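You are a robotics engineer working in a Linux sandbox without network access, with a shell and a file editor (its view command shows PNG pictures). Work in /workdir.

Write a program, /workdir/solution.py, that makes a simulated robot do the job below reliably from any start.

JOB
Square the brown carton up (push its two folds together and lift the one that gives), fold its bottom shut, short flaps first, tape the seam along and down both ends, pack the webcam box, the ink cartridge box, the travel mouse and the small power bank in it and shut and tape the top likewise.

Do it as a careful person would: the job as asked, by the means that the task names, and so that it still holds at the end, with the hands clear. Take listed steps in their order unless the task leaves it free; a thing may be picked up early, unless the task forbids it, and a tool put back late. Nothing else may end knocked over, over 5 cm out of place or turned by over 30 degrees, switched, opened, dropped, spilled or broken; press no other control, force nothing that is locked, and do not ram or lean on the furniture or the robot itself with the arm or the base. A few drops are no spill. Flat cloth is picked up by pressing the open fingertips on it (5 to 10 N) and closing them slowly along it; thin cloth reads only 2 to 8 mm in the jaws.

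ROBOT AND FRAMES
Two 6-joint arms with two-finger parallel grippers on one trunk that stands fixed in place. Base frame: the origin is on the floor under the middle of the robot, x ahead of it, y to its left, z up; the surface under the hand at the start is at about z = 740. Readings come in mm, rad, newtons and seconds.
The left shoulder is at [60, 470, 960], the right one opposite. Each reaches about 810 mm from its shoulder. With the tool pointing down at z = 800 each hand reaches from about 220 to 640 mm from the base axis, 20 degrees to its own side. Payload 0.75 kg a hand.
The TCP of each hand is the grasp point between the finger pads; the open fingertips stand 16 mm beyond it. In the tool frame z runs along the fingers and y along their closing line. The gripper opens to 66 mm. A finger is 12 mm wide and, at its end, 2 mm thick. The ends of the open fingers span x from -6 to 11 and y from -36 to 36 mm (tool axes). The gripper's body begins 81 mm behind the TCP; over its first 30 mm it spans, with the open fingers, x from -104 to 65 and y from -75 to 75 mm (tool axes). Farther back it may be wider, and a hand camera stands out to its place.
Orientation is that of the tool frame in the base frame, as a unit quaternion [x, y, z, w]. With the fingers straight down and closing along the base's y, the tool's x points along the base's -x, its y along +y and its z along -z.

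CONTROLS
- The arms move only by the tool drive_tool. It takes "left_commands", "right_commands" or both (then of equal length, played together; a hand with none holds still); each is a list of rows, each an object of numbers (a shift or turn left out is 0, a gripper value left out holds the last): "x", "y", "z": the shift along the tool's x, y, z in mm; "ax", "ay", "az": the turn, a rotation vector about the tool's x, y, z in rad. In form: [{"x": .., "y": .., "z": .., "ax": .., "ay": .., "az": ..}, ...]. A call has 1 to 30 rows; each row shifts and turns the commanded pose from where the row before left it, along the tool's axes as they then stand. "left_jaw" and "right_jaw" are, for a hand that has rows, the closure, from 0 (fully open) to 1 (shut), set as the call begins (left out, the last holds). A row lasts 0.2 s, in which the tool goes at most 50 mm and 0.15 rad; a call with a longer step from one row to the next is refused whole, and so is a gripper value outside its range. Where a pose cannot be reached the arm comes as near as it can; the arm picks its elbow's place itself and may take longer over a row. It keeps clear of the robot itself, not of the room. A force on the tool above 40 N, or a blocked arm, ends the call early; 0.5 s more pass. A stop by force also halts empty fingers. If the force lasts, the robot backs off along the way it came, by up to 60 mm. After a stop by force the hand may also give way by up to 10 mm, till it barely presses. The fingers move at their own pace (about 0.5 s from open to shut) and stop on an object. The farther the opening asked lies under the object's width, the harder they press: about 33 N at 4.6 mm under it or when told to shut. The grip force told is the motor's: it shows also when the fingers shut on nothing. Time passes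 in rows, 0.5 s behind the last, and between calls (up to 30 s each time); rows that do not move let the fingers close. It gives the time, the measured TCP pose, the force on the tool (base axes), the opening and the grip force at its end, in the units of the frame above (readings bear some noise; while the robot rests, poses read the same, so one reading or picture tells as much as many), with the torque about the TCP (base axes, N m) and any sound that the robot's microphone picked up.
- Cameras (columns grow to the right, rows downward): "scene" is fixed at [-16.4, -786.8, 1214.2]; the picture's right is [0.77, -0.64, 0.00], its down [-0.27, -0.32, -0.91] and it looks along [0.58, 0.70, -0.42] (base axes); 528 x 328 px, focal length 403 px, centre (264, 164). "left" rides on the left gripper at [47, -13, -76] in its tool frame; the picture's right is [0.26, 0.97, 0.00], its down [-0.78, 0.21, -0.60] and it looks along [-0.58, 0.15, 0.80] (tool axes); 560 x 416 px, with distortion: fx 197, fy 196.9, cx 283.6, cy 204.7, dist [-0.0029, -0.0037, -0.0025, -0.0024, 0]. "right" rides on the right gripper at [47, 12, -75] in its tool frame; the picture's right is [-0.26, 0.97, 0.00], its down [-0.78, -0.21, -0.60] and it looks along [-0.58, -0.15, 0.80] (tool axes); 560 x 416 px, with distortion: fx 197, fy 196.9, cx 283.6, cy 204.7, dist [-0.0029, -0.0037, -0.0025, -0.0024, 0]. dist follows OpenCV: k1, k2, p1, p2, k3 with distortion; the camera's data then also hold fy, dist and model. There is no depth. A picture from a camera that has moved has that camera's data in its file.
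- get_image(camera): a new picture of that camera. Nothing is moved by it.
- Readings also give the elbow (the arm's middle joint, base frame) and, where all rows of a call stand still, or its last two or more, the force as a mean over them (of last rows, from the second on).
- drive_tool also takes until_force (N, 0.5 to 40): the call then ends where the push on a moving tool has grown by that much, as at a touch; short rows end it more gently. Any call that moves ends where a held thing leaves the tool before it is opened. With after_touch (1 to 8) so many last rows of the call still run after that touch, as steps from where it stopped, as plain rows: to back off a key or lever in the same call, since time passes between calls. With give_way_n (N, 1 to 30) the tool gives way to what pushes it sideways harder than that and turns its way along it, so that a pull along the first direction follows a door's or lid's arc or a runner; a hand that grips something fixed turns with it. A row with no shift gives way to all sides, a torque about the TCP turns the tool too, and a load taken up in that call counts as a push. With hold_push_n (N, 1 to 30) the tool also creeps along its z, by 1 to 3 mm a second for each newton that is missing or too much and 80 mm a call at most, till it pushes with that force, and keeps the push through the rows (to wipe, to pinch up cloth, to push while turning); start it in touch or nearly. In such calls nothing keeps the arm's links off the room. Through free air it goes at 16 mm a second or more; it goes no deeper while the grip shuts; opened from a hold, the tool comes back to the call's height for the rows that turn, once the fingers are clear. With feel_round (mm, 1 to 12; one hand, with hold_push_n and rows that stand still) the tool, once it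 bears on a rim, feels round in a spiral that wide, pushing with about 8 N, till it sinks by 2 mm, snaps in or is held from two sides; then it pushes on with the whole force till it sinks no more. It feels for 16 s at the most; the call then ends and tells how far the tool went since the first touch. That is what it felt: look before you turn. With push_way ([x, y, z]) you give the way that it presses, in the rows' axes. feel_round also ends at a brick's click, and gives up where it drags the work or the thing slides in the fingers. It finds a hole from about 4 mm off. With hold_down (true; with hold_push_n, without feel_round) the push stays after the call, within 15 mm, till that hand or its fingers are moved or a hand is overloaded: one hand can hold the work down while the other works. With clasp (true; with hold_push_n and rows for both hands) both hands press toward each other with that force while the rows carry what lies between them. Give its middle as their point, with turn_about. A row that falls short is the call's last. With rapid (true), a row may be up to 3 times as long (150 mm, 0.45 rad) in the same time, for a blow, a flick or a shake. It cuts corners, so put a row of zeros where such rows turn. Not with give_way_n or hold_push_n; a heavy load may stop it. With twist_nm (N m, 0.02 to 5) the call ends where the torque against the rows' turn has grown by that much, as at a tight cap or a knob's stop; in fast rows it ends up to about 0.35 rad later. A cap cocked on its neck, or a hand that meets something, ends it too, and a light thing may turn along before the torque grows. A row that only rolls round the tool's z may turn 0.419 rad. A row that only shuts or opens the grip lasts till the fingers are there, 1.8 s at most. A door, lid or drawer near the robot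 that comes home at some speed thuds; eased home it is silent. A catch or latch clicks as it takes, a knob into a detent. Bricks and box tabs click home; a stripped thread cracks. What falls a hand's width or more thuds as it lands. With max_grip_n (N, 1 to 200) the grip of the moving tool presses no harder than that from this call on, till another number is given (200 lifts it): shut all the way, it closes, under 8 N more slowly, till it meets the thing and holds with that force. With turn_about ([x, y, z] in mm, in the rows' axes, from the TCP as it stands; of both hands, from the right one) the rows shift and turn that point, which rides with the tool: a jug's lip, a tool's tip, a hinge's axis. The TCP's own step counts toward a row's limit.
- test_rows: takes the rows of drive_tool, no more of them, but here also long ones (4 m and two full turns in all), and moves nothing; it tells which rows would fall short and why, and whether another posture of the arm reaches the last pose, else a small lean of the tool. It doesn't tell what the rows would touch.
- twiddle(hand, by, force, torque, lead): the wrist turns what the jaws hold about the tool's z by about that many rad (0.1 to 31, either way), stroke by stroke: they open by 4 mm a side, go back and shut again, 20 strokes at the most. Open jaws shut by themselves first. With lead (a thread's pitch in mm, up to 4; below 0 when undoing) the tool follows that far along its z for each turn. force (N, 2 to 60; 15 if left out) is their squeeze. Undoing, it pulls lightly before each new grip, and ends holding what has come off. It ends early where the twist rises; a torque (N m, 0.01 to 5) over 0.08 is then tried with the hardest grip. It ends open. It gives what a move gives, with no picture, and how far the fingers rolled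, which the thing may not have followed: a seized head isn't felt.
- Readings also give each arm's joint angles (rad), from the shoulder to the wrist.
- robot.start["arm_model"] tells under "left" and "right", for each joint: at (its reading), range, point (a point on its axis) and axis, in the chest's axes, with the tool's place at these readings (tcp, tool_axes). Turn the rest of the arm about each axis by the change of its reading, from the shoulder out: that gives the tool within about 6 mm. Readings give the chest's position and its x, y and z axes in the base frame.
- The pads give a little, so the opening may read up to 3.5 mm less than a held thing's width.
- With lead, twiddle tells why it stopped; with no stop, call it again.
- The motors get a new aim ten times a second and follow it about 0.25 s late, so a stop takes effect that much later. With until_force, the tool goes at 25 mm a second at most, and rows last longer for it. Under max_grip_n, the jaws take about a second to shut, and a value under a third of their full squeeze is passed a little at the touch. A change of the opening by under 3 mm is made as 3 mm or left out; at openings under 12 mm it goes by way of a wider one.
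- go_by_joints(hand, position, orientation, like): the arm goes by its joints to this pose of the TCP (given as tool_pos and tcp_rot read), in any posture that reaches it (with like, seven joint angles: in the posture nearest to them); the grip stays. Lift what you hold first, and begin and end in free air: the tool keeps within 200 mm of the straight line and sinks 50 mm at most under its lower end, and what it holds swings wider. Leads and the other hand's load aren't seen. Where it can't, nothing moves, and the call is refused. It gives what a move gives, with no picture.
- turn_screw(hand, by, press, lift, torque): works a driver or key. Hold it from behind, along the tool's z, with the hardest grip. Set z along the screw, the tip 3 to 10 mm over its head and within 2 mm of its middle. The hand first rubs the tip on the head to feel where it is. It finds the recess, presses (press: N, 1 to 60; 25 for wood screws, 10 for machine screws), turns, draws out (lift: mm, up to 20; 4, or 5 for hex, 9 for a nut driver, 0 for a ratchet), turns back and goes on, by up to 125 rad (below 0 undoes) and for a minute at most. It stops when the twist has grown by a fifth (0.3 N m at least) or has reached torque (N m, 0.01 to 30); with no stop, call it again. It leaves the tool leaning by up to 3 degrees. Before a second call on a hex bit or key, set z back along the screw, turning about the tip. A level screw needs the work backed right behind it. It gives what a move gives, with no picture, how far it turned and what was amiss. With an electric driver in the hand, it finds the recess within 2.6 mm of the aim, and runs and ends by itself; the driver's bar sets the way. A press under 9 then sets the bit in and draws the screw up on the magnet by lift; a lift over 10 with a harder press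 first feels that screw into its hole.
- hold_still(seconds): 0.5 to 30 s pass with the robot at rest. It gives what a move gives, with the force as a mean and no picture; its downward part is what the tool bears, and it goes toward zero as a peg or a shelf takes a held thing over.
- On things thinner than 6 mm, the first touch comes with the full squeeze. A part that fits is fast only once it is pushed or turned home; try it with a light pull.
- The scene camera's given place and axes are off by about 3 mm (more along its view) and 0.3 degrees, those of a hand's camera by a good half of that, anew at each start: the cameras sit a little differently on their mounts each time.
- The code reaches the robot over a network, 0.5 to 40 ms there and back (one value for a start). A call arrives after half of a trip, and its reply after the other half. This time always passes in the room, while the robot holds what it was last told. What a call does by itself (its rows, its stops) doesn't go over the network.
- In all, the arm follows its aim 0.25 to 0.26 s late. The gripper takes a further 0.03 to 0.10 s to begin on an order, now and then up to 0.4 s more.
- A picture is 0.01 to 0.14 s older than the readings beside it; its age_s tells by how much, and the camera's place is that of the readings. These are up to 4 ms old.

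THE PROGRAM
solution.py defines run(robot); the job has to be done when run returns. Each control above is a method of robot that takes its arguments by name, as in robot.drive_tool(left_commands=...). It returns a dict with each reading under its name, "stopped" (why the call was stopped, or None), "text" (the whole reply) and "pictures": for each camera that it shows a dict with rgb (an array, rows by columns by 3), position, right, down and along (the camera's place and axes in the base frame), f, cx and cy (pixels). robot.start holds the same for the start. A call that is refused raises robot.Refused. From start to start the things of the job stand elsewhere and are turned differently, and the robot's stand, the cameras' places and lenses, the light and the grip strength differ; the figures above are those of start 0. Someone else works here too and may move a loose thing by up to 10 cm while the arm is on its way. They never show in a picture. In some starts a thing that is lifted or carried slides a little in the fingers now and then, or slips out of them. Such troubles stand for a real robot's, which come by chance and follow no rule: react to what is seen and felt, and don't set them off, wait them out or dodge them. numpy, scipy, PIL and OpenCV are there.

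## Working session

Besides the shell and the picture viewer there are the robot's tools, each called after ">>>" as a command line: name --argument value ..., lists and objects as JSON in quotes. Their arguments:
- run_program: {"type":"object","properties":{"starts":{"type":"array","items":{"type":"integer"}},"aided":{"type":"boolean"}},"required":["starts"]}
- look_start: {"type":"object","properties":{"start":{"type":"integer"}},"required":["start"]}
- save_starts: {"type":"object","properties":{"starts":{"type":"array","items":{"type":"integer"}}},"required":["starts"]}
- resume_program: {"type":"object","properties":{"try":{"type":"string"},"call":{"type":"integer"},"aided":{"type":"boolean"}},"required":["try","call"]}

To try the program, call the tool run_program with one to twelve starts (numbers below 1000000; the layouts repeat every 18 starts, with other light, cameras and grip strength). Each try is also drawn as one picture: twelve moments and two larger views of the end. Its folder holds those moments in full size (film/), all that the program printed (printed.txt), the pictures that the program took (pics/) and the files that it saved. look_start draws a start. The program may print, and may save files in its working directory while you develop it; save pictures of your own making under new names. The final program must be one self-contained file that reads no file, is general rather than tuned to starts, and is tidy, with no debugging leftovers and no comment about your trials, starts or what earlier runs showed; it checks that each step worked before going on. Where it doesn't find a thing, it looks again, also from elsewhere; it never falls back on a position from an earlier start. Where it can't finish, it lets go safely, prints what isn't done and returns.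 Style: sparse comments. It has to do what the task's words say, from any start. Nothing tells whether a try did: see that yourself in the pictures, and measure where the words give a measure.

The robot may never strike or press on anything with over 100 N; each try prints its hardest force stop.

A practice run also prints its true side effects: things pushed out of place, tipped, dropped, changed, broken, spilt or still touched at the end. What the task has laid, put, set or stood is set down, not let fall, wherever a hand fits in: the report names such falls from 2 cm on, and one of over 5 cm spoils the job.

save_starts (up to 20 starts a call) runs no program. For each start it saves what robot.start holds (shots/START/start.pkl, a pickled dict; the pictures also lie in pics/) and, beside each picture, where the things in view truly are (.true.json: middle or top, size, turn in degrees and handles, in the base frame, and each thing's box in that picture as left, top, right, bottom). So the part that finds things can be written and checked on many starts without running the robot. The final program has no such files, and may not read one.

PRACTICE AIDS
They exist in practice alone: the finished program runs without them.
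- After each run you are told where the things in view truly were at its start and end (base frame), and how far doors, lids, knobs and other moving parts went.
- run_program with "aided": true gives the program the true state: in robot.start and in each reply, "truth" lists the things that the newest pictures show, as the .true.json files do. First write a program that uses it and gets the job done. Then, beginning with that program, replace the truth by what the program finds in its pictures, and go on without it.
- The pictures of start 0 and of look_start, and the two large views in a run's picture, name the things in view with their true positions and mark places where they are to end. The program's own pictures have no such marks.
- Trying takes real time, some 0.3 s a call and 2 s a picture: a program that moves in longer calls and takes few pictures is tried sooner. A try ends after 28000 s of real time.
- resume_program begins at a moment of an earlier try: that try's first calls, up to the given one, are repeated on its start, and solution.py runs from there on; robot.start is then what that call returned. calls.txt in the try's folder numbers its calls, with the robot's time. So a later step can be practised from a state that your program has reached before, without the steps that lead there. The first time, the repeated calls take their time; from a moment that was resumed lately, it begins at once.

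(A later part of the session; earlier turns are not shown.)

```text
truly, parts that move: brown carton back bottom flap turns from 90 (shut) to 0 (open) degrees: 0 at the start, 0 to 0 on the way, 0 at the end; brown carton front bottom flap turns from 90 (shut) to 0 (open) degrees: 0 at the start, 0 to 0 on the way, 0 at the end; brown carton left bottom flap turns from 90 (shut) to 0 (open) degrees: 0 at the start, 0 to 0 on the way, 0 at the end; brown carton right bottom flap turns from 90 (shut) to 0 (open) degrees: -0 at the start, -0 to -0 on the way, -0 at the end; brown carton back wall turns from 90 (shut) to 0 (open) degrees: 178 at the start, 178 to 178 on the way, 178 at the end; brown carton left wall turns from 90 (shut) to 0 (open) degrees: 2 at the start, 2 to 2 on the way, 2 at the end; brown carton right wall turns from 90 (shut) to 0 (open) degrees: 2 at the start, 2 to 2 on the way, 2 at the end; brown carton back top flap turns from 90 (shut) to 0 (open) degrees: 0 at the start, 0 to 0 on the way, 0 at the end

start 3: the program ran to its end; ended at 29 s after 29 calls; force stops 0; side effects: none; picture: runs/056_start3/film.png
truly, at the start (base frame, mm): webcam box middle [380.0, -76.0, 765.0], turned 39.0 degrees; brown carton inside top [402.0, -325.0, 818.0], turned -68.0 degrees; ink cartridge box middle [496.0, 39.0, 764.0], turned 60.0 degrees; travel mouse middle [546.0, -101.0, 756.0], turned -38.0 degrees; small power bank middle [367.0, 50.0, 751.0], turned -72.0 degrees; brown carton left bottom flap middle [351.0, -308.0, 748.0], turned to 0.0 degrees (shut 90.0, open 0.0); brown carton front bottom flap middle [361.0, -342.0, 742.0], turned to 0.0 degrees (shut 90.0, open 0.0); brown carton left wall middle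 [430.0, -276.0, 748.0], turned to 2.0 degrees (shut 90.0, open 0.0); brown carton back bottom flap middle [416.0, -481.0, 751.0], turned to 0.0 degrees (shut 90.0, open 0.0); folded red t-shirt middle [520.0, 420.0, 771.0], turned -89.0 degrees; brown carton back wall middle [499.0, -448.0, 751.0], turned to 178.0 degrees (shut 90.0, open 0.0); folded cream t-shirt middle [523.0, 424.0, 750.0], turned -91.0 degrees; brown carton right bottom flap middle [433.0, -512.0, 744.0], turned to -0.0 degrees (shut 90.0, open 0.0); brown carton left top flap middle [509.0, -245.0, 748.0], turned to 0.0 degrees (shut 90.0, open 0.0); brown carton front top flap middle [526.0, -276.0, 742.0], turned to 0.0 degrees (shut 90.0, open 0.0); brown carton right wall middle [512.0, -481.0, 744.0], turned to 2.0 degrees (shut 90.0, open 0.0)
truly, at the end (base frame, mm): brown carton middle [443.0, -309.0, 742.0], turned -68.0 degrees; webcam box middle [380.0, -76.0, 765.0], turned 39.0 degrees; brown carton inside top [402.0, -325.0, 818.0], turned -68.0 degrees; ink cartridge box middle [496.0, 39.0, 764.0], turned 60.0 degrees; travel mouse middle [546.0, -101.0, 756.0], turned -38.0 degrees; small power bank middle [367.0, 50.0, 751.0], turned -72.0 degrees; brown carton left wall middle [430.0, -276.0, 748.0], turned to 2.0 degrees (shut 90.0, open 0.0); brown carton left bottom flap middle [351.0, -308.0, 748.0], turned to 0.0 degrees (shut 90.0, open 0.0); brown carton front bottom flap middle [361.0, -342.0, 742.0], turned to 0.0 degrees (shut 90.0, open 0.0); brown carton left top flap middle [509.0, -245.0, 748.0], turned to 0.0 degrees (shut 90.0, open 0.0); brown carton front top flap middle [526.0, -276.0, 742.0], turned to 0.0 degrees (shut 90.0, open 0.0); brown carton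 back wall middle [499.0, -448.0, 751.0], turned to 178.0 degrees (shut 90.0, open 0.0); folded red t-shirt middle [520.0, 420.0, 771.0], turned -89.0 degrees; brown carton back bottom flap middle [416.0, -481.0, 751.0], turned to 0.0 degrees (shut 90.0, open 0.0); folded cream t-shirt middle [523.0, 424.0, 750.0], turned -91.0 degrees; brown carton back top flap middle [581.0, -416.0, 751.0], turned to 0.0 degrees (shut 90.0, open 0.0)
truly, parts that move: brown carton left bottom flap turns from 90 (shut) to 0 (open) degrees: 0 at the start, 0 to 0 on the way, 0 at the end; brown carton front bottom flap turns from 90 (shut) to 0 (open) degrees: 0 at the start, 0 to 0 on the way, 0 at the end; brown carton left wall turns from 90 (shut) to 0 (open) degrees: 2 at the start, 2 to 2 on the way, 2 at the end; brown carton back bottom flap turns from 90 (shut) to 0 (open) degrees: 0 at the start, 0 to 0 on the way, 0 at the end; brown carton back wall turns from 90 (shut) to 0 (open) degrees: 178 at the start, 178 to 178 on the way, 178 at the end; brown carton right bottom flap turns from 90 (shut) to 0 (open) degrees: -0 at the start, -0 to -0 on the way, -0 at the end; brown carton left top flap turns from 90 (shut) to 0 (open) degrees: 0 at the start, 0 to 0 on the way, 0 at the end; brown carton front top flap turns from 90 (shut) to 0 (open) degrees: 0 at the start, 0 to 0 on the way, 0 at the end

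start 4: the program ran to its end; ended at 30 s after 29 calls; force stops 0; side effects: none; picture: runs/056_start4/film.png
truly, at the start (base frame, mm): brown carton middle [410.0, -169.0, 742.0], turned -103.0 degrees; webcam box middle [596.0, 144.0, 765.0], turned 161.0 degrees; brown carton inside top [367.0, -159.0, 818.0], turned -103.0 degrees; ink cartridge box middle [443.0, 174.0, 764.0], turned 15.0 degrees; travel mouse middle [478.0, 58.0, 756.0], turned 117.0 degrees; small power bank middle [306.0, 55.0, 751.0], turned -76.0 degrees; brown carton back bottom flap middle [290.0, -295.0, 751.0], turned to 0.0 degrees (shut 90.0, open 0.0); brown carton back wall middle [377.0, -315.0, 751.0], turned to 178.0 degrees (shut 90.0, open 0.0); brown carton front bottom flap middle [323.0, -149.0, 742.0], turned to 0.0 degrees (shut 90.0, open 0.0); brown carton left bottom flap middle [335.0, -116.0, 748.0], turned to 0.0 degrees (shut 90.0, open 0.0); brown carton left wall middle [418.0, -134.0, 748.0], turned to 2.0 degrees (shut 90.0, open 0.0); brown carton back top flap middle [464.0, -334.0, 751.0], turned to 0.0 degrees (shut 90.0, open 0.0); brown carton front top flap middle [497.0, -188.0, 742.0], turned to 0.0 degrees (shut 90.0, open 0.0); brown carton left top flap middle [501.0, -153.0, 748.0], turned to 0.0 degrees (shut 90.0, open 0.0); blue tape gun middle [457.0, -543.0, 769.0], turned -10.0 degrees
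truly, at the end (base frame, mm): brown carton middle [410.0, -169.0, 742.0], turned -103.0 degrees; webcam box middle [596.0, 144.0, 765.0], turned 161.0 degrees; brown carton inside top [367.0, -159.0, 818.0], turned -103.0 degrees; ink cartridge box middle [443.0, 174.0, 764.0], turned 15.0 degrees; travel mouse middle [478.0, 58.0, 756.0], turned 117.0 degrees; small power bank middle [306.0, 55.0, 751.0], turned -76.0 degrees; brown carton back wall middle [377.0, -315.0, 751.0], turned to 178.0 degrees (shut 90.0, open 0.0); brown carton back top flap middle [464.0, -334.0, 751.0], turned to 0.0 degrees (shut 90.0, open 0.0); brown carton back bottom flap middle [290.0, -295.0, 751.0], turned to 0.0 degrees (shut 90.0, open 0.0); brown carton front top flap middle [497.0, -188.0, 742.0], turned to 0.0 degrees (shut 90.0, open 0.0); brown carton left wall middle [418.0, -134.0, 748.0], turned to 2.0 degrees (shut 90.0, open 0.0); brown carton left top flap middle [501.0, -153.0, 748.0], turned to 0.0 degrees (shut 90.0, open 0.0); brown carton front bottom flap middle [323.0, -149.0, 742.0], turned to 0.0 degrees (shut 90.0, open 0.0); brown carton left bottom flap middle [335.0, -116.0, 748.0], turned to 0.0 degrees (shut 90.0, open 0.0); blue tape gun middle [457.0, -543.0, 769.0], turned -10.0 degrees; folded red t-shirt middle [470.0, 570.0, 771.0], turned -89.0 degrees
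truly, parts that move: brown carton back bottom flap turns from 90 (shut) to 0 (open) degrees: 0 at the start, 0 to 0 on the way, 0 at the end; brown carton back wall turns from 90 (shut) to 0 (open) degrees: 178 at the start, 178 to 178 on the way, 178 at the end; brown carton front bottom flap turns from 90 (shut) to 0 (open) degrees: 0 at the start, 0 to 0 on the way, 0 at the end; brown carton left bottom flap turns from 90 (shut) to 0 (open) degrees: 0 at the start, 0 to 0 on the way, 0 at the end; brown carton left wall turns from 90 (shut) to 0 (open) degrees: 2 at the start, 2 to 2 on the way, 2 at the end; brown carton back top flap turns from 90 (shut) to 0 (open) degrees: 0 at the start, 0 to 0 on the way, 0 at the end; brown carton front top flap turns from 90 (shut) to 0 (open) degrees: 0 at the start, 0 to 0 on the way, 0 at the end; brown carton left top flap turns from 90 (shut) to 0 (open) degrees: 0 at the start, 0 to 0 on the way, 0 at the end

start 5: the program ran to its end; ended at 30 s after 29 calls; force stops 0; side effects: none; picture: runs/056_start5/film.png
truly, at the start (base frame, mm): brown carton middle [429.0, -121.0, 742.0], turned -125.0 degrees; webcam box middle [457.0, 139.0, 765.0], turned -104.0 degrees; brown carton inside top [392.0, -95.0, 818.0], turned -125.0 degrees; ink cartridge box middle [392.0, 235.0, 764.0], turned -160.0 degrees; travel mouse middle [282.0, 93.0, 756.0], turned 174.0 degrees; small power bank middle [296.0, 213.0, 751.0], turned -91.0 degrees; brown carton front bottom flap middle [356.0, -70.0, 742.0], turned to 0.0 degrees (shut 90.0, open 0.0); brown carton left bottom flap middle [380.0, -43.0, 748.0], turned to 0.0 degrees (shut 90.0, open 0.0); brown carton back bottom flap middle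 [270.0, -192.0, 751.0], turned to 0.0 degrees (shut 90.0, open 0.0); brown carton left wall middle [449.0, -92.0, 748.0], turned to 2.0 degrees (shut 90.0, open 0.0); brown carton back wall middle [342.0, -243.0, 751.0], turned to 178.0 degrees (shut 90.0, open 0.0); brown carton right bottom flap middle [253.0, -223.0, 744.0], turned to -0.0 degrees (shut 90.0, open 0.0); brown carton front top flap middle [501.0, -172.0, 742.0], turned to 0.0 degrees (shut 90.0, open 0.0); brown carton left top flap middle [518.0, -141.0, 748.0], turned to 0.0 degrees (shut 90.0, open 0.0); brown carton back top flap middle [415.0, -295.0, 751.0], turned to 0.0 degrees (shut 90.0, open 0.0); leaflet middle [695.0, -103.0, 873.0], turned -104.0 degrees
truly, at the end (base frame, mm): brown carton middle [429.0, -121.0, 742.0], turned -125.0 degrees; webcam box middle [457.0, 139.0, 765.0], turned -104.0 degrees; brown carton inside top [392.0, -95.0, 818.0], turned -125.0 degrees; ink cartridge box middle [392.0, 235.0, 764.0], turned -160.0 degrees; travel mouse middle [282.0, 93.0, 756.0], turned 174.0 degrees; small power bank middle [296.0, 213.0, 751.0], turned -91.0 degrees; brown carton back top flap middle [415.0, -295.0, 751.0], turned to 0.0 degrees (shut 90.0, open 0.0); brown carton back wall middle [342.0, -243.0, 751.0], turned to 178.0 degrees (shut 90.0, open 0.0); blue tape gun middle [423.0, -489.0, 769.0], turned 24.0 degrees; brown carton back bottom flap middle [270.0, -192.0, 751.0], turned to 0.0 degrees (shut 90.0, open 0.0); brown carton right bottom flap middle [253.0, -223.0, 744.0], turned to -0.0 degrees (shut 90.0, open 0.0); brown carton front top flap middle [501.0, -172.0, 742.0], turned to 0.0 degrees (shut 90.0, open 0.0); brown carton left top flap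 middle [518.0, -141.0, 748.0], turned to 0.0 degrees (shut 90.0, open 0.0); brown carton left wall middle [449.0, -92.0, 748.0], turned to 2.0 degrees (shut 90.0, open 0.0); brown carton front bottom flap middle [356.0, -70.0, 742.0], turned to 0.0 degrees (shut 90.0, open 0.0); brown carton left bottom flap middle [380.0, -43.0, 748.0], turned to 0.0 degrees (shut 90.0, open 0.0)
truly, parts that move: brown carton front bottom flap turns from 90 (shut) to 0 (open) degrees: 0 at the start, 0 to 0 on the way, 0 at the end; brown carton left bottom flap turns from 90 (shut) to 0 (open) degrees: 0 at the start, 0 to 0 on the way, 0 at the end; brown carton back bottom flap turns from 90 (shut) to 0 (open) degrees: 0 at the start, 0 to 0 on the way, 0 at the end; brown carton left wall turns from 90 (shut) to 0 (open) degrees: 2 at the start, 2 to 2 on the way, 2 at the end; brown carton back wall turns from 90 (shut) to 0 (open) degrees: 178 at the start, 178 to 178 on the way, 178 at the end; brown carton right bottom flap turns from 90 (shut) to 0 (open) degrees: -0 at the start, -0 to -0 on the way, -0 at the end; brown carton front top flap turns from 90 (shut) to 0 (open) degrees: 0 at the start, 0 to 0 on the way, 0 at the end; brown carton left top flap turns from 90 (shut) to 0 (open) degrees: 0 at the start, 0 to 0 on the way, 0 at the end

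start 6: the program ran to its end; ended at 30 s after 29 calls; force stops 0; side effects: none; picture: runs/056_start6/film.png
truly, at the start (base frame, mm): brown carton middle [367.0, -114.0, 742.0], turned -70.0 degrees; webcam box middle [579.0, 77.0, 765.0], turned -1.0 degrees; brown carton inside top [325.0, -129.0, 818.0], turned -70.0 degrees; ink cartridge box middle [552.0, 168.0, 764.0], turned -17.0 degrees; travel mouse middle [376.0, 103.0, 756.0], turned -111.0 degrees; small power bank middle [312.0, 232.0, 751.0], turned 55.0 degrees; brown carton back wall middle [418.0, -255.0, 751.0], turned to 178.0 degrees (shut 90.0, open 0.0); brown carton left wall middle [355.0, -81.0, 748.0], turned to 2.0 degrees (shut 90.0, open 0.0); brown carton front bottom flap middle [284.0, -144.0, 742.0], turned to 0.0 degrees (shut 90.0, open 0.0); brown carton back bottom flap middle [335.0, -285.0, 751.0], turned to 0.0 degrees (shut 90.0, open 0.0); brown carton left bottom flap middle [275.0, -110.0, 748.0], turned to 0.0 degrees (shut 90.0, open 0.0); brown carton front top flap middle [451.0, -84.0, 742.0], turned to 0.0 degrees (shut 90.0, open 0.0); brown carton back top flap middle [502.0, -225.0, 751.0], turned to 0.0 degrees (shut 90.0, open 0.0); brown carton left top flap middle [435.0, -52.0, 748.0], turned to 0.0 degrees (shut 90.0, open 0.0); blue tape gun middle [429.0, -468.0, 769.0], turned 11.0 degrees; leaflet middle [763.0, -121.0, 873.0], turned -92.0 degrees
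truly, at the end (base frame, mm): webcam box middle [579.0, 77.0, 765.0], turned -1.0 degrees; brown carton inside top [325.0, -129.0, 818.0], turned -70.0 degrees; ink cartridge box middle [552.0, 168.0, 764.0], turned -17.0 degrees; travel mouse middle [376.0, 103.0, 756.0], turned -111.0 degrees; small power bank middle [312.0, 232.0, 751.0], turned 55.0 degrees; brown carton back wall middle [418.0, -255.0, 751.0], turned to 178.0 degrees (shut 90.0, open 0.0); brown carton back bottom flap middle [335.0, -285.0, 751.0], turned to 0.0 degrees (shut 90.0, open 0.0); brown carton back top flap middle [502.0, -225.0, 751.0], turned to 0.0 degrees (shut 90.0, open 0.0); blue tape gun middle [429.0, -468.0, 769.0], turned 11.0 degrees; brown carton front bottom flap middle [284.0, -144.0, 742.0], turned to 0.0 degrees (shut 90.0, open 0.0); brown carton left wall middle [355.0, -81.0, 748.0], turned to 2.0 degrees (shut 90.0, open 0.0); brown carton left bottom flap middle [275.0, -110.0, 748.0], turned to 0.0 degrees (shut 90.0, open 0.0); brown carton front top flap middle [451.0, -84.0, 742.0], turned to 0.0 degrees (shut 90.0, open 0.0); brown carton left top flap middle [435.0, -52.0, 748.0], turned to 0.0 degrees (shut 90.0, open 0.0)
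truly, parts that move: brown carton back wall turns from 90 (shut) to 0 (open) degrees: 178 at the start, 178 to 178 on the way, 178 at the end; brown carton left wall turns from 90 (shut) to 0 (open) degrees: 2 at the start, 2 to 2 on the way, 2 at the end; brown carton front bottom flap turns from 90 (shut) to 0 (open) degrees: 0 at the start, 0 to 0 on the way, 0 at the end; brown carton back bottom flap turns from 90 (shut) to 0 (open) degrees: 0 at the start, 0 to 0 on the way, 0 at the end; brown carton left bottom flap turns from 90 (shut) to 0 (open) degrees: 0 at the start, 0 to 0 on the way, 0 at the end; brown carton front top flap turns from 90 (shut) to 0 (open) degrees: 0 at the start, 0 to 0 on the way, 0 at the end; brown carton back top flap turns from 90 (shut) to 0 (open) degrees: 0 at the start, 0 to 0 on the way, 0 at the end; brown carton left top flap turns from 90 (shut) to 0 (open) degrees: 0 at the start, 0 to 0 on the way, 0 at the end

start 7: the program ran to its end; ended at 30 s after 29 calls; force stops 0; side effects: none; picture: runs/056_start7/film.png
truly, at the start (base frame, mm): brown carton middle [470.0, -44.0, 742.0], turned -96.0 degrees; webcam box middle [548.0, 160.0, 765.0], turned -37.0 degrees; brown carton inside top [425.0, -39.0, 818.0], turned -96.0 degrees; ink cartridge box middle [430.0, 163.0, 764.0], turned -134.0 degrees; travel mouse middle [310.0, 121.0, 756.0], turned -16.0 degrees; small power bank middle [394.0, 287.0, 751.0], turned 59.0 degrees; brown carton left bottom flap middle [389.0, 0.0, 748.0], turned to 0.0 degrees (shut 90.0, open 0.0); brown carton left wall middle [473.0, -9.0, 748.0], turned to 2.0 degrees (shut 90.0, open 0.0); brown carton front bottom flap middle [381.0, -35.0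, 742.0], turned to 0.0 degrees (shut 90.0, open 0.0); brown carton back bottom flap middle [366.0, -184.0, 751.0], turned to 0.0 degrees (shut 90.0, open 0.0); brown carton left top flap middle [558.0, -18.0, 748.0], turned to 0.0 degrees (shut 90.0, open 0.0); brown carton back wall middle [454.0, -193.0, 751.0], turned to 178.0 degrees (shut 90.0, open 0.0); brown carton front top flap middle [558.0, -53.0, 742.0], turned to 0.0 degrees (shut 90.0, open 0.0); brown carton back top flap middle [542.0, -203.0, 751.0], turned to 0.0 degrees (shut 90.0, open 0.0)
truly, at the end (base frame, mm): brown carton middle [470.0, -44.0, 742.0], turned -96.0 degrees; webcam box middle [548.0, 160.0, 765.0], turned -37.0 degrees; brown carton inside top [425.0, -39.0, 818.0], turned -96.0 degrees; ink cartridge box middle [430.0, 163.0, 764.0], turned -134.0 degrees; travel mouse middle [310.0, 121.0, 756.0], turned -16.0 degrees; small power bank middle [394.0, 287.0, 751.0], turned 59.0 degrees; brown carton back wall middle [454.0, -193.0, 751.0], turned to 178.0 degrees (shut 90.0, open 0.0); brown carton back bottom flap middle [366.0, -184.0, 751.0], turned to 0.0 degrees (shut 90.0, open 0.0); blue tape gun middle [535.0, -395.0, 769.0], turned -6.0 degrees; brown carton right top flap middle [535.0, -237.0, 744.0], turned to -0.0 degrees (shut 90.0, open 0.0); brown carton back top flap middle [542.0, -203.0, 751.0], turned to 0.0 degrees (shut 90.0, open 0.0); brown carton left bottom flap middle [389.0, 0.0, 748.0], turned to 0.0 degrees (shut 90.0, open 0.0); brown carton front bottom flap middle [381.0, -35.0, 742.0], turned to 0.0 degrees (shut 90.0, open 0.0); brown carton left wall middle [473.0, -9.0, 748.0], turned to 2.0 degrees (shut 90.0, open 0.0); brown carton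 front top flap middle [558.0, -53.0, 742.0], turned to 0.0 degrees (shut 90.0, open 0.0); brown carton left top flap middle [558.0, -18.0, 748.0], turned to 0.0 degrees (shut 90.0, open 0.0)
truly, parts that move: brown carton left bottom flap turns from 90 (shut) to 0 (open) degrees: 0 at the start, 0 to 0 on the way, 0 at the end; brown carton left wall turns from 90 (shut) to 0 (open) degrees: 2 at the start, 2 to 2 on the way, 2 at the end; brown carton front bottom flap turns from 90 (shut) to 0 (open) degrees: 0 at the start, 0 to 0 on the way, 0 at the end; brown carton back bottom flap turns from 90 (shut) to 0 (open) degrees: 0 at the start, 0 to 0 on the way, 0 at the end; brown carton left top flap turns from 90 (shut) to 0 (open) degrees: 0 at the start, 0 to 0 on the way, 0 at the end; brown carton back wall turns from 90 (shut) to 0 (open) degrees: 178 at the start, 178 to 178 on the way, 178 at the end; brown carton front top flap turns from 90 (shut) to 0 (open) degrees: 0 at the start, 0 to 0 on the way, 0 at the end; brown carton back top flap turns from 90 (shut) to 0 (open) degrees: 0 at the start, 0 to 0 on the way, 0 at the end

start 8: the program ran to its end; ended at 30 s after 29 calls; force stops 0; side effects: none; picture: runs/056_start8/film.png
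truly, at the start (base frame, mm): brown carton middle [434.0, -68.0, 742.0], turned -61.0 degrees; webcam box middle [614.0, 366.0, 765.0], turned -97.0 degrees; brown carton inside top [395.0, -90.0, 818.0], turned -61.0 degrees; ink cartridge box middle [332.0, 173.0, 764.0], turned 7.0 degrees; travel mouse middle [474.0, 183.0, 756.0], turned -59.0 degrees; small power bank middle [583.0, 162.0, 751.0], turned -104.0 degrees; brown carton left bottom flap middle [343.0, -79.0, 748.0], turned to 0.0 degrees (shut 90.0, open 0.0); brown carton front bottom flap middle [356.0, -112.0, 742.0], turned to 0.0 degrees (shut 90.0, open 0.0); brown carton left wall middle [417.0, -38.0, 748.0], turned to 2.0 degrees (shut 90.0, open 0.0); brown carton back bottom flap middle [429.0, -243.0, 751.0], turned to 0.0 degrees (shut 90.0, open 0.0); brown carton left top flap middle [491.0, 4.0, 748.0], turned to 0.0 degrees (shut 90.0, open 0.0); brown carton front top flap middle [512.0, -25.0, 742.0], turned to 0.0 degrees (shut 90.0, open 0.0); brown carton back wall middle [507.0, -199.0, 751.0], turned to 178.0 degrees (shut 90.0, open 0.0); brown carton right bottom flap middle [450.0, -271.0, 744.0], turned to -0.0 degrees (shut 90.0, open 0.0); brown carton right wall middle [524.0, -230.0, 744.0], turned to 2.0 degrees (shut 90.0, open 0.0); brown carton back top flap middle [584.0, -156.0, 751.0], turned to 0.0 degrees (shut 90.0, open 0.0)
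truly, at the end (base frame, mm): webcam box middle [614.0, 366.0, 765.0], turned -97.0 degrees; brown carton inside top [395.0, -90.0, 818.0], turned -61.0 degrees; ink cartridge box middle [332.0, 173.0, 764.0], turned 7.0 degrees; travel mouse middle [474.0, 183.0, 756.0], turned -59.0 degrees; small power bank middle [583.0, 162.0, 751.0], turned -104.0 degrees; brown carton back bottom flap middle [429.0, -243.0, 751.0], turned to 0.0 degrees (shut 90.0, open 0.0); brown carton right bottom flap middle [450.0, -271.0, 744.0], turned to -0.0 degrees (shut 90.0, open 0.0); brown carton back wall middle [507.0, -199.0, 751.0], turned to 178.0 degrees (shut 90.0, open 0.0); brown carton right wall middle [524.0, -230.0, 744.0], turned to 2.0 degrees (shut 90.0, open 0.0); blue tape gun middle [516.0, -468.0, 769.0], turned 14.0 degrees; brown carton front bottom flap middle [356.0, -112.0, 742.0], turned to 0.0 degrees (shut 90.0, open 0.0); brown carton right top flap middle [598.0, -189.0, 744.0], turned to -0.0 degrees (shut 90.0, open 0.0); brown carton back top flap middle [584.0, -156.0, 751.0], turned to 0.0 degrees (shut 90.0, open 0.0); brown carton left bottom flap middle [343.0, -79.0, 748.0], turned to 0.0 degrees (shut 90.0, open 0.0); brown carton left wall middle [417.0, -38.0, 748.0], turned to 2.0 degrees (shut 90.0, open 0.0); brown carton left top flap middle [491.0, 4.0, 748.0], turned to 0.0 degrees (shut 90.0, open 0.0)
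truly, parts that move: brown carton left bottom flap turns from 90 (shut) to 0 (open) degrees: 0 at the start, 0 to 0 on the way, 0 at the end; brown carton front bottom flap turns from 90 (shut) to 0 (open) degrees: 0 at the start, 0 to 0 on the way, 0 at the end; brown carton left wall turns from 90 (shut) to 0 (open) degrees: 2 at the start, 2 to 2 on the way, 2 at the end; brown carton back bottom flap turns from 90 (shut) to 0 (open) degrees: 0 at the start, 0 to 0 on the way, 0 at the end; brown carton left top flap turns from 90 (shut) to 0 (open) degrees: 0 at the start, 0 to 0 on the way, 0 at the end; brown carton front top flap turns from 90 (shut) to 0 (open) degrees: 0 at the start, 0 to 0 on the way, 0 at the end; brown carton back wall turns from 90 (shut) to 0 (open) degrees: 178 at the start, 178 to 178 on the way, 178 at the end; brown carton right bottom flap turns from 90 (shut) to 0 (open) degrees: -0 at the start, -0 to -0 on the way, -0 at the end

start 9: the program ran to its end; ended at 30 s after 29 calls; force stops 0; side effects: none; picture: runs/056_start9/film.png
truly, at the start (base frame, mm): brown carton middle [445.0, -114.0, 742.0], turned -84.0 degrees; webcam box middle [624.0, 112.0, 765.0], turned 43.0 degrees; brown carton inside top [401.0, -119.0, 818.0], turned -84.0 degrees; ink cartridge box middle [500.0, 212.0, 764.0], turned -132.0 degrees; travel mouse middle [437.0, 47.0, 756.0], turned -103.0 degrees; small power bank middle [329.0, 204.0, 751.0], turned 124.0 degrees; brown carton left bottom flap middle [357.0, -89.0, 748.0], turned to 0.0 degrees (shut 90.0, open 0.0); brown carton front bottom flap middle [357.0, -124.0, 742.0], turned to 0.0 degrees (shut 90.0, open 0.0); brown carton left wall middle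 [442.0, -80.0, 748.0], turned to 2.0 degrees (shut 90.0, open 0.0); brown carton back bottom flap middle [373.0, -273.0, 751.0], turned to 0.0 degrees (shut 90.0, open 0.0); brown carton left top flap middle [526.0, -70.0, 748.0], turned to 0.0 degrees (shut 90.0, open 0.0); brown carton back wall middle [461.0, -263.0, 751.0], turned to 178.0 degrees (shut 90.0, open 0.0); brown carton front top flap middle [534.0, -105.0, 742.0], turned to 0.0 degrees (shut 90.0, open 0.0)
truly, at the end (base frame, mm): brown carton middle [445.0, -114.0, 742.0], turned -84.0 degrees; webcam box middle [624.0, 112.0, 765.0], turned 43.0 degrees; brown carton inside top [401.0, -119.0, 818.0], turned -84.0 degrees; ink cartridge box middle [500.0, 212.0, 764.0], turned -132.0 degrees; travel mouse middle [437.0, 47.0, 756.0], turned -103.0 degrees; small power bank middle [329.0, 204.0, 751.0], turned 124.0 degrees; brown carton back bottom flap middle [373.0, -273.0, 751.0], turned to 0.0 degrees (shut 90.0, open 0.0); brown carton back wall middle [461.0, -263.0, 751.0], turned to 178.0 degrees (shut 90.0, open 0.0); brown carton back top flap middle [550.0, -254.0, 751.0], turned to 0.0 degrees (shut 90.0, open 0.0); brown carton front bottom flap middle [357.0, -124.0, 742.0], turned to 0.0 degrees (shut 90.0, open 0.0); blue tape gun middle [462.0, -536.0, 769.0], turned 10.0 degrees; brown carton left bottom flap middle [357.0, -89.0, 748.0], turned to 0.0 degrees (shut 90.0, open 0.0); brown carton left wall middle [442.0, -80.0, 748.0], turned to 2.0 degrees (shut 90.0, open 0.0); brown carton front top flap middle [534.0, -105.0, 742.0], turned to 0.0 degrees (shut 90.0, open 0.0); brown carton left top flap middle [526.0, -70.0, 748.0], turned to 0.0 degrees (shut 90.0,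 open 0.0); folded red t-shirt middle [470.0, 570.0, 771.0], turned -89.0 degrees
truly, parts that move: brown carton left bottom flap turns from 90 (shut) to 0 (open) degrees: 0 at the start, 0 to 0 on the way, 0 at the end; brown carton front bottom flap turns from 90 (shut) to 0 (open) degrees: 0 at the start, 0 to 0 on the way, 0 at the end; brown carton left wall turns from 90 (shut) to 0 (open) degrees: 2 at the start, 2 to 2 on the way, 2 at the end; brown carton back bottom flap turns from 90 (shut) to 0 (open) degrees: 0 at the start, 0 to 0 on the way, 0 at the end; brown carton left top flap turns from 90 (shut) to 0 (open) degrees: 0 at the start, 0 to 0 on the way, 0 at the end; brown carton back wall turns from 90 (shut) to 0 (open) degrees: 178 at the start, 178 to 178 on the way, 178 at the end; brown carton front top flap turns from 90 (shut) to 0 (open) degrees: 0 at the start, 0 to 0 on the way, 0 at the end; brown carton right wall turns from 90 (shut) to 0 (open) degrees: 2 at the start, 2 to 2 on the way, 2 at the end

start 10: the program ran to its end; ended at 29 s after 29 calls; force stops 0; side effects: none; picture: runs/056_start10/film.png
truly, at the start (base frame, mm): brown carton middle [395.0, -124.0, 742.0], turned -119.0 degrees; webcam box middle [564.0, 194.0, 765.0], turned -143.0 degrees; brown carton inside top [356.0, -102.0, 818.0], turned -119.0 degrees; ink cartridge box middle [433.0, 246.0, 764.0], turned -122.0 degrees; travel mouse middle [336.0, 130.0, 756.0], turned -59.0 degrees; small power bank middle [535.0, 56.0, 751.0], turned -89.0 degrees; brown carton left bottom flap middle [337.0, -52.0, 748.0], turned to 0.0 degrees (shut 90.0, open 0.0); brown carton back bottom flap middle [244.0, -212.0, 751.0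], turned to 0.0 degrees (shut 90.0, open 0.0); brown carton back wall middle [322.0, -255.0, 751.0], turned to 178.0 degrees (shut 90.0, open 0.0); brown carton front bottom flap middle [317.0, -81.0, 742.0], turned to 0.0 degrees (shut 90.0, open 0.0); brown carton left wall middle [412.0, -93.0, 748.0], turned to 2.0 degrees (shut 90.0, open 0.0); brown carton right bottom flap middle [230.0, -244.0, 744.0], turned to -0.0 degrees (shut 90.0, open 0.0); brown carton back top flap middle [399.0, -298.0, 751.0], turned to 0.0 degrees (shut 90.0, open 0.0); brown carton front top flap middle [472.0, -167.0, 742.0], turned to 0.0 degrees (shut 90.0, open 0.0); brown carton left top flap middle [486.0, -134.0, 748.0], turned to 0.0 degrees (shut 90.0, open 0.0)
truly, at the end (base frame, mm): brown carton middle [395.0, -124.0, 742.0], turned -119.0 degrees; webcam box middle [564.0, 194.0, 765.0], turned -143.0 degrees; brown carton inside top [356.0, -102.0, 818.0], turned -119.0 degrees; ink cartridge box middle [433.0, 246.0, 764.0], turned -122.0 degrees; travel mouse middle [336.0, 130.0, 756.0], turned -59.0 degrees; small power bank middle [535.0, 56.0, 751.0], turned -89.0 degrees; brown carton back top flap middle [399.0, -298.0, 751.0], turned to 0.0 degrees (shut 90.0, open 0.0); brown carton back wall middle [322.0, -255.0, 751.0], turned to 178.0 degrees (shut 90.0, open 0.0); brown carton front top flap middle [472.0, -167.0, 742.0], turned to 0.0 degrees (shut 90.0, open 0.0); brown carton back bottom flap middle [244.0, -212.0, 751.0], turned to 0.0 degrees (shut 90.0, open 0.0); brown carton right bottom flap middle [230.0, -244.0, 744.0], turned to -0.0 degrees (shut 90.0, open 0.0); brown carton left top flap middle [486.0, -134.0, 748.0], turned to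 0.0 degrees (shut 90.0, open 0.0); brown carton left wall middle [412.0, -93.0, 748.0], turned to 2.0 degrees (shut 90.0, open 0.0); blue tape gun middle [515.0, -515.0, 769.0], turned 18.0 degrees; brown carton front bottom flap middle [317.0, -81.0, 742.0], turned to 0.0 degrees (shut 90.0, open 0.0); brown carton left bottom flap middle [337.0, -52.0, 748.0], turned to 0.0 degrees (shut 90.0, open 0.0)
truly, parts that move: brown carton left bottom flap turns from 90 (shut) to 0 (open) degrees: 0 at the start, 0 to 0 on the way, 0 at the end; brown carton back bottom flap turns from 90 (shut) to 0 (open) degrees: 0 at the start, 0 to 0 on the way, 0 at the end; brown carton back wall turns from 90 (shut) to 0 (open) degrees: 178 at the start, 178 to 178 on the way, 178 at the end; brown carton front bottom flap turns from 90 (shut) to 0 (open) degrees: 0 at the start, 0 to 0 on the way, 0 at the end; brown carton left wall turns from 90 (shut) to 0 (open) degrees: 2 at the start, 2 to 2 on the way, 2 at the end; brown carton right bottom flap turns from 90 (shut) to 0 (open) degrees: -0 at the start, -0 to -0 on the way, -0 at the end; brown carton back top flap turns from 90 (shut) to 0 (open) degrees: 0 at the start, 0 to 0 on the way, 0 at the end; brown carton front top flap turns from 90 (shut) to 0 (open) degrees: 0 at the start, 0 to 0 on the way, 0 at the end

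start 11: the program ran to its end; ended at 30 s after 29 calls; force stops 0; side effects: none; picture: runs/056_start11/film.png
truly, at the start (base frame, mm): brown carton middle [408.0, -230.0, 742.0], turned -118.0 degrees; webcam box middle [513.0, 82.0, 765.0], turned 99.0 degrees; brown carton inside top [369.0, -209.0, 818.0], turned -118.0 degrees; ink cartridge box middle [487.0, -62.0, 764.0], turned -168.0 degrees; travel mouse middle [402.0, 33.0, 756.0], turned -136.0 degrees; small power bank middle [303.0, 89.0, 751.0], turned 99.0 degrees; brown carton back top flap middle [416.0, -404.0, 751.0], turned to 0.0 degrees (shut 90.0, open 0.0); brown carton front top flap middle [487.0, -272.0, 742.0], turned to 0.0 degrees (shut 90.0, open 0.0); brown carton back wall middle [338.0, -362.0, 751.0], turned to 178.0 degrees (shut 90.0, open 0.0); brown carton left top flap middle [500.0, -239.0, 748.0], turned to 0.0 degrees (shut 90.0, open 0.0); brown carton left wall middle [424.0, -199.0, 748.0], turned to 2.0 degrees (shut 90.0, open 0.0); blue tape gun middle [439.0, -557.0, 769.0], turned -4.0 degrees; brown carton back bottom flap middle [259.0, -321.0, 751.0], turned to 0.0 degrees (shut 90.0, open 0.0); brown carton left bottom flap middle [349.0, -159.0, 748.0], turned to 0.0 degrees (shut 90.0, open 0.0); brown carton front bottom flap middle [330.0, -188.0, 742.0], turned to 0.0 degrees (shut 90.0, open 0.0); leaflet middle [776.0, -202.0, 873.0], turned -89.0 degrees
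truly, at the end (base frame, mm): brown carton middle [408.0, -230.0, 742.0], turned -118.0 degrees; webcam box middle [513.0, 82.0, 765.0], turned 99.0 degrees; brown carton inside top [369.0, -209.0, 818.0], turned -118.0 degrees; ink cartridge box middle [487.0, -62.0, 764.0], turned -168.0 degrees; travel mouse middle [402.0, 33.0, 756.0], turned -136.0 degrees; small power bank middle [303.0, 89.0, 751.0], turned 99.0 degrees; brown carton back wall middle [338.0, -362.0, 751.0], turned to 178.0 degrees (shut 90.0, open 0.0); brown carton back top flap middle [416.0, -404.0, 751.0], turned to 0.0 degrees (shut 90.0, open 0.0); brown carton front top flap middle [487.0, -272.0, 742.0], turned to 0.0 degrees (shut 90.0, open 0.0); brown carton left wall middle [424.0, -199.0, 748.0], turned to 2.0 degrees (shut 90.0, open 0.0); brown carton left top flap middle [500.0, -239.0, 748.0], turned to 0.0 degrees (shut 90.0, open 0.0); brown carton back bottom flap middle [259.0, -321.0, 751.0], turned to 0.0 degrees (shut 90.0, open 0.0); brown carton front bottom flap middle [330.0, -188.0, 742.0], turned to 0.0 degrees (shut 90.0, open 0.0); brown carton left bottom flap middle [349.0, -159.0, 748.0], turned to 0.0 degrees (shut 90.0, open 0.0); blue tape gun middle [439.0, -557.0, 769.0], turned -4.0 degrees; folded red t-shirt middle [420.0, 520.0, 771.0], turned -89.0 degrees
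truly, parts that move: brown carton back top flap turns from 90 (shut) to 0 (open) degrees: 0 at the start, 0 to 0 on the way, 0 at the end; brown carton front top flap turns from 90 (shut) to 0 (open) degrees: 0 at the start, 0 to 0 on the way, 0 at the end; brown carton back wall turns from 90 (shut) to 0 (open) degrees: 178 at the start, 178 to 178 on the way, 178 at the end; brown carton left top flap turns from 90 (shut) to 0 (open) degrees: 0 at the start, 0 to 0 on the way, 0 at the end; brown carton left wall turns from 90 (shut) to 0 (open) degrees: 2 at the start, 2 to 2 on the way, 2 at the end; brown carton back bottom flap turns from 90 (shut) to 0 (open) degrees: 0 at the start, 0 to 0 on the way, 0 at the end; brown carton left bottom flap turns from 90 (shut) to 0 (open) degrees: 0 at the start, 0 to 0 on the way, 0 at the end; brown carton front bottom flap turns from 90 (shut) to 0 (open) degrees: 0 at the start, 0 to 0 on the way, 0 at the end
```

```bash
cd /workdir; ls runs | tail -12; tail -n 5 runs/056*/log.txt | cut -c1-200
```

```text
056_start0
056_start1
056_start10
056_start11
056_start2
056_start3
056_start4
056_start5
056_start6
056_start7
056_start8
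056_start9
==> runs/056_start0/log.txt <==
time 64.4411232471466 29.9
[-0.16, 0.18, 0.05, -1.16, 1.19, 3.48] [-1.42, -0.32, 2.83, 0.22, -0.05, -0.06]
[0.61, 0.51, -0.13, -0.37, -2.27, 5.36] [1.19, -0.4, -3.94, -0.3, 0.05, 0.07]

==> runs/056_start1/log.txt <==
time 68.05106091499329 30.0
[-1.17, -0.07, -0.11, 3.62, -0.54, -0.69] [-0.64, 0.3, -0.5, -0.01, -0.01, 0.01]
[-0.24, -0.24, 0.35, 0.04, -1.18, 1.17] [0.49, -1.8, 0.05, 0.19, -0.01, -0.0]

==> runs/056_start10/log.txt <==
time 73.50093913078308 29.3
[0.32, 0.27, -0.1, -1.87, 1.71, 0.79] [-0.87, -2.1, -1.67, 0.17, -0.1, -0.07]
[0.7, 0.35, -0.19, -0.93, -0.48, 1.37] [-0.43, -1.79, 0.79, -0.01, 0.04, 0.05]

==> runs/056_start11/log.txt <==
time 60.21373105049133 30.3
[0.18, 0.12, -0.0, -0.8, 1.18, -1.21] [0.49, -0.91, -1.11, -0.12, 0.06, 0.05]
[-0.55, -0.36, 0.19, 1.59, 1.29, 3.87] [-0.81, 1.43, 1.88, 0.11, -0.08, -0.01]

==> runs/056_start2/log.txt <==
time 65.17248201370239 30.2
[0.04, 0.01, -0.03, -0.32, -0.07, 0.28] [1.53, -0.64, 1.87, -0.04, -0.0, -0.02]
[0.01, 0.03, -0.06, -0.38, 0.01, 0.48] [1.55, -0.07, -2.14, 0.0, 0.07, 0.04]

==> runs/056_start3/log.txt <==
time 63.36139678955078 29.0
[0.13, -0.03, -0.01, 0.66, -0.69, 2.24] [-0.86, 0.08, 0.07, 0.1, 0.07, 0.05]
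[-0.19, -0.05, 0.09, -0.52, 0.48, 0.8] [-0.93, 0.05, 8.2, 0.03, -0.02, 0.0]

==> runs/056_start4/log.txt <==
time 64.62019324302673 29.4
[1.75, -0.06, -0.03, -3.57, -1.12, -3.11] [-2.09, -0.31, -1.35, -0.21, -0.05, 0.03]
[0.25, -0.48, 0.1, -1.38, 1.36, -0.46] [-1.77, 1.32, -1.15, 0.31, -0.16, -0.11]

==> runs/056_start5/log.txt <==
time 72.95631337165833 30.1
[0.09, 0.01, -0.13, -1.5, 1.24, 1.62] [-0.55, 2.39, 2.58, 0.17, -0.05, -0.05]
[0.5, 0.01, -0.27, -0.82, 0.63, 1.64] [-1.31, -0.06, -3.16, 0.03, -0.03, 0.0]

==> runs/056_start6/log.txt <==
time 63.42137169837952 29.6
[1.7, 0.89, -0.82, -3.55, -1.03, -1.05] [0.46, 0.36, -0.32, 0.24, 0.0, 0.0]
[-0.02, 0.16, 0.46, -1.71, -0.76, 5.33] [0.14, 1.8, 1.39, 0.05, -0.02, 0.02]

==> runs/056_start7/log.txt <==
time 64.00530219078064 29.9
[-0.27, -0.26, 0.61, 0.55, -1.0, -2.59] [0.43, -0.46, 2.16, 0.1, 0.21, 0.17]
[-0.23, 0.25, -0.17, 0.79, -0.72, 1.56] [1.74, 0.11, -3.94, -0.22, 0.08, 0.05]

==> runs/056_start8/log.txt <==
time 63.578441858291626 29.6
[0.07, -0.16, 0.1, 1.38, 0.31, -3.6] [-0.3, 1.27, 1.86, 0.1, -0.04, 0.0]
[-1.01, 0.17, -0.26, 1.35, 2.23, -0.07] [-0.03, 1.75, -3.49, 0.09, -0.05, -0.03]

==> runs/056_start9/log.txt <==
time 61.28489017486572 29.9
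[-1.92, -0.19, 0.04, 3.72, 3.05, 2.1] [-0.29, 1.71, 1.42, 0.37, 0.22, 0.15]
[0.28, 0.3, -0.39, 0.1, -0.35, 0.44] [0.16, -1.37, 0.71, 0.1, -0.01, -0.01]
```

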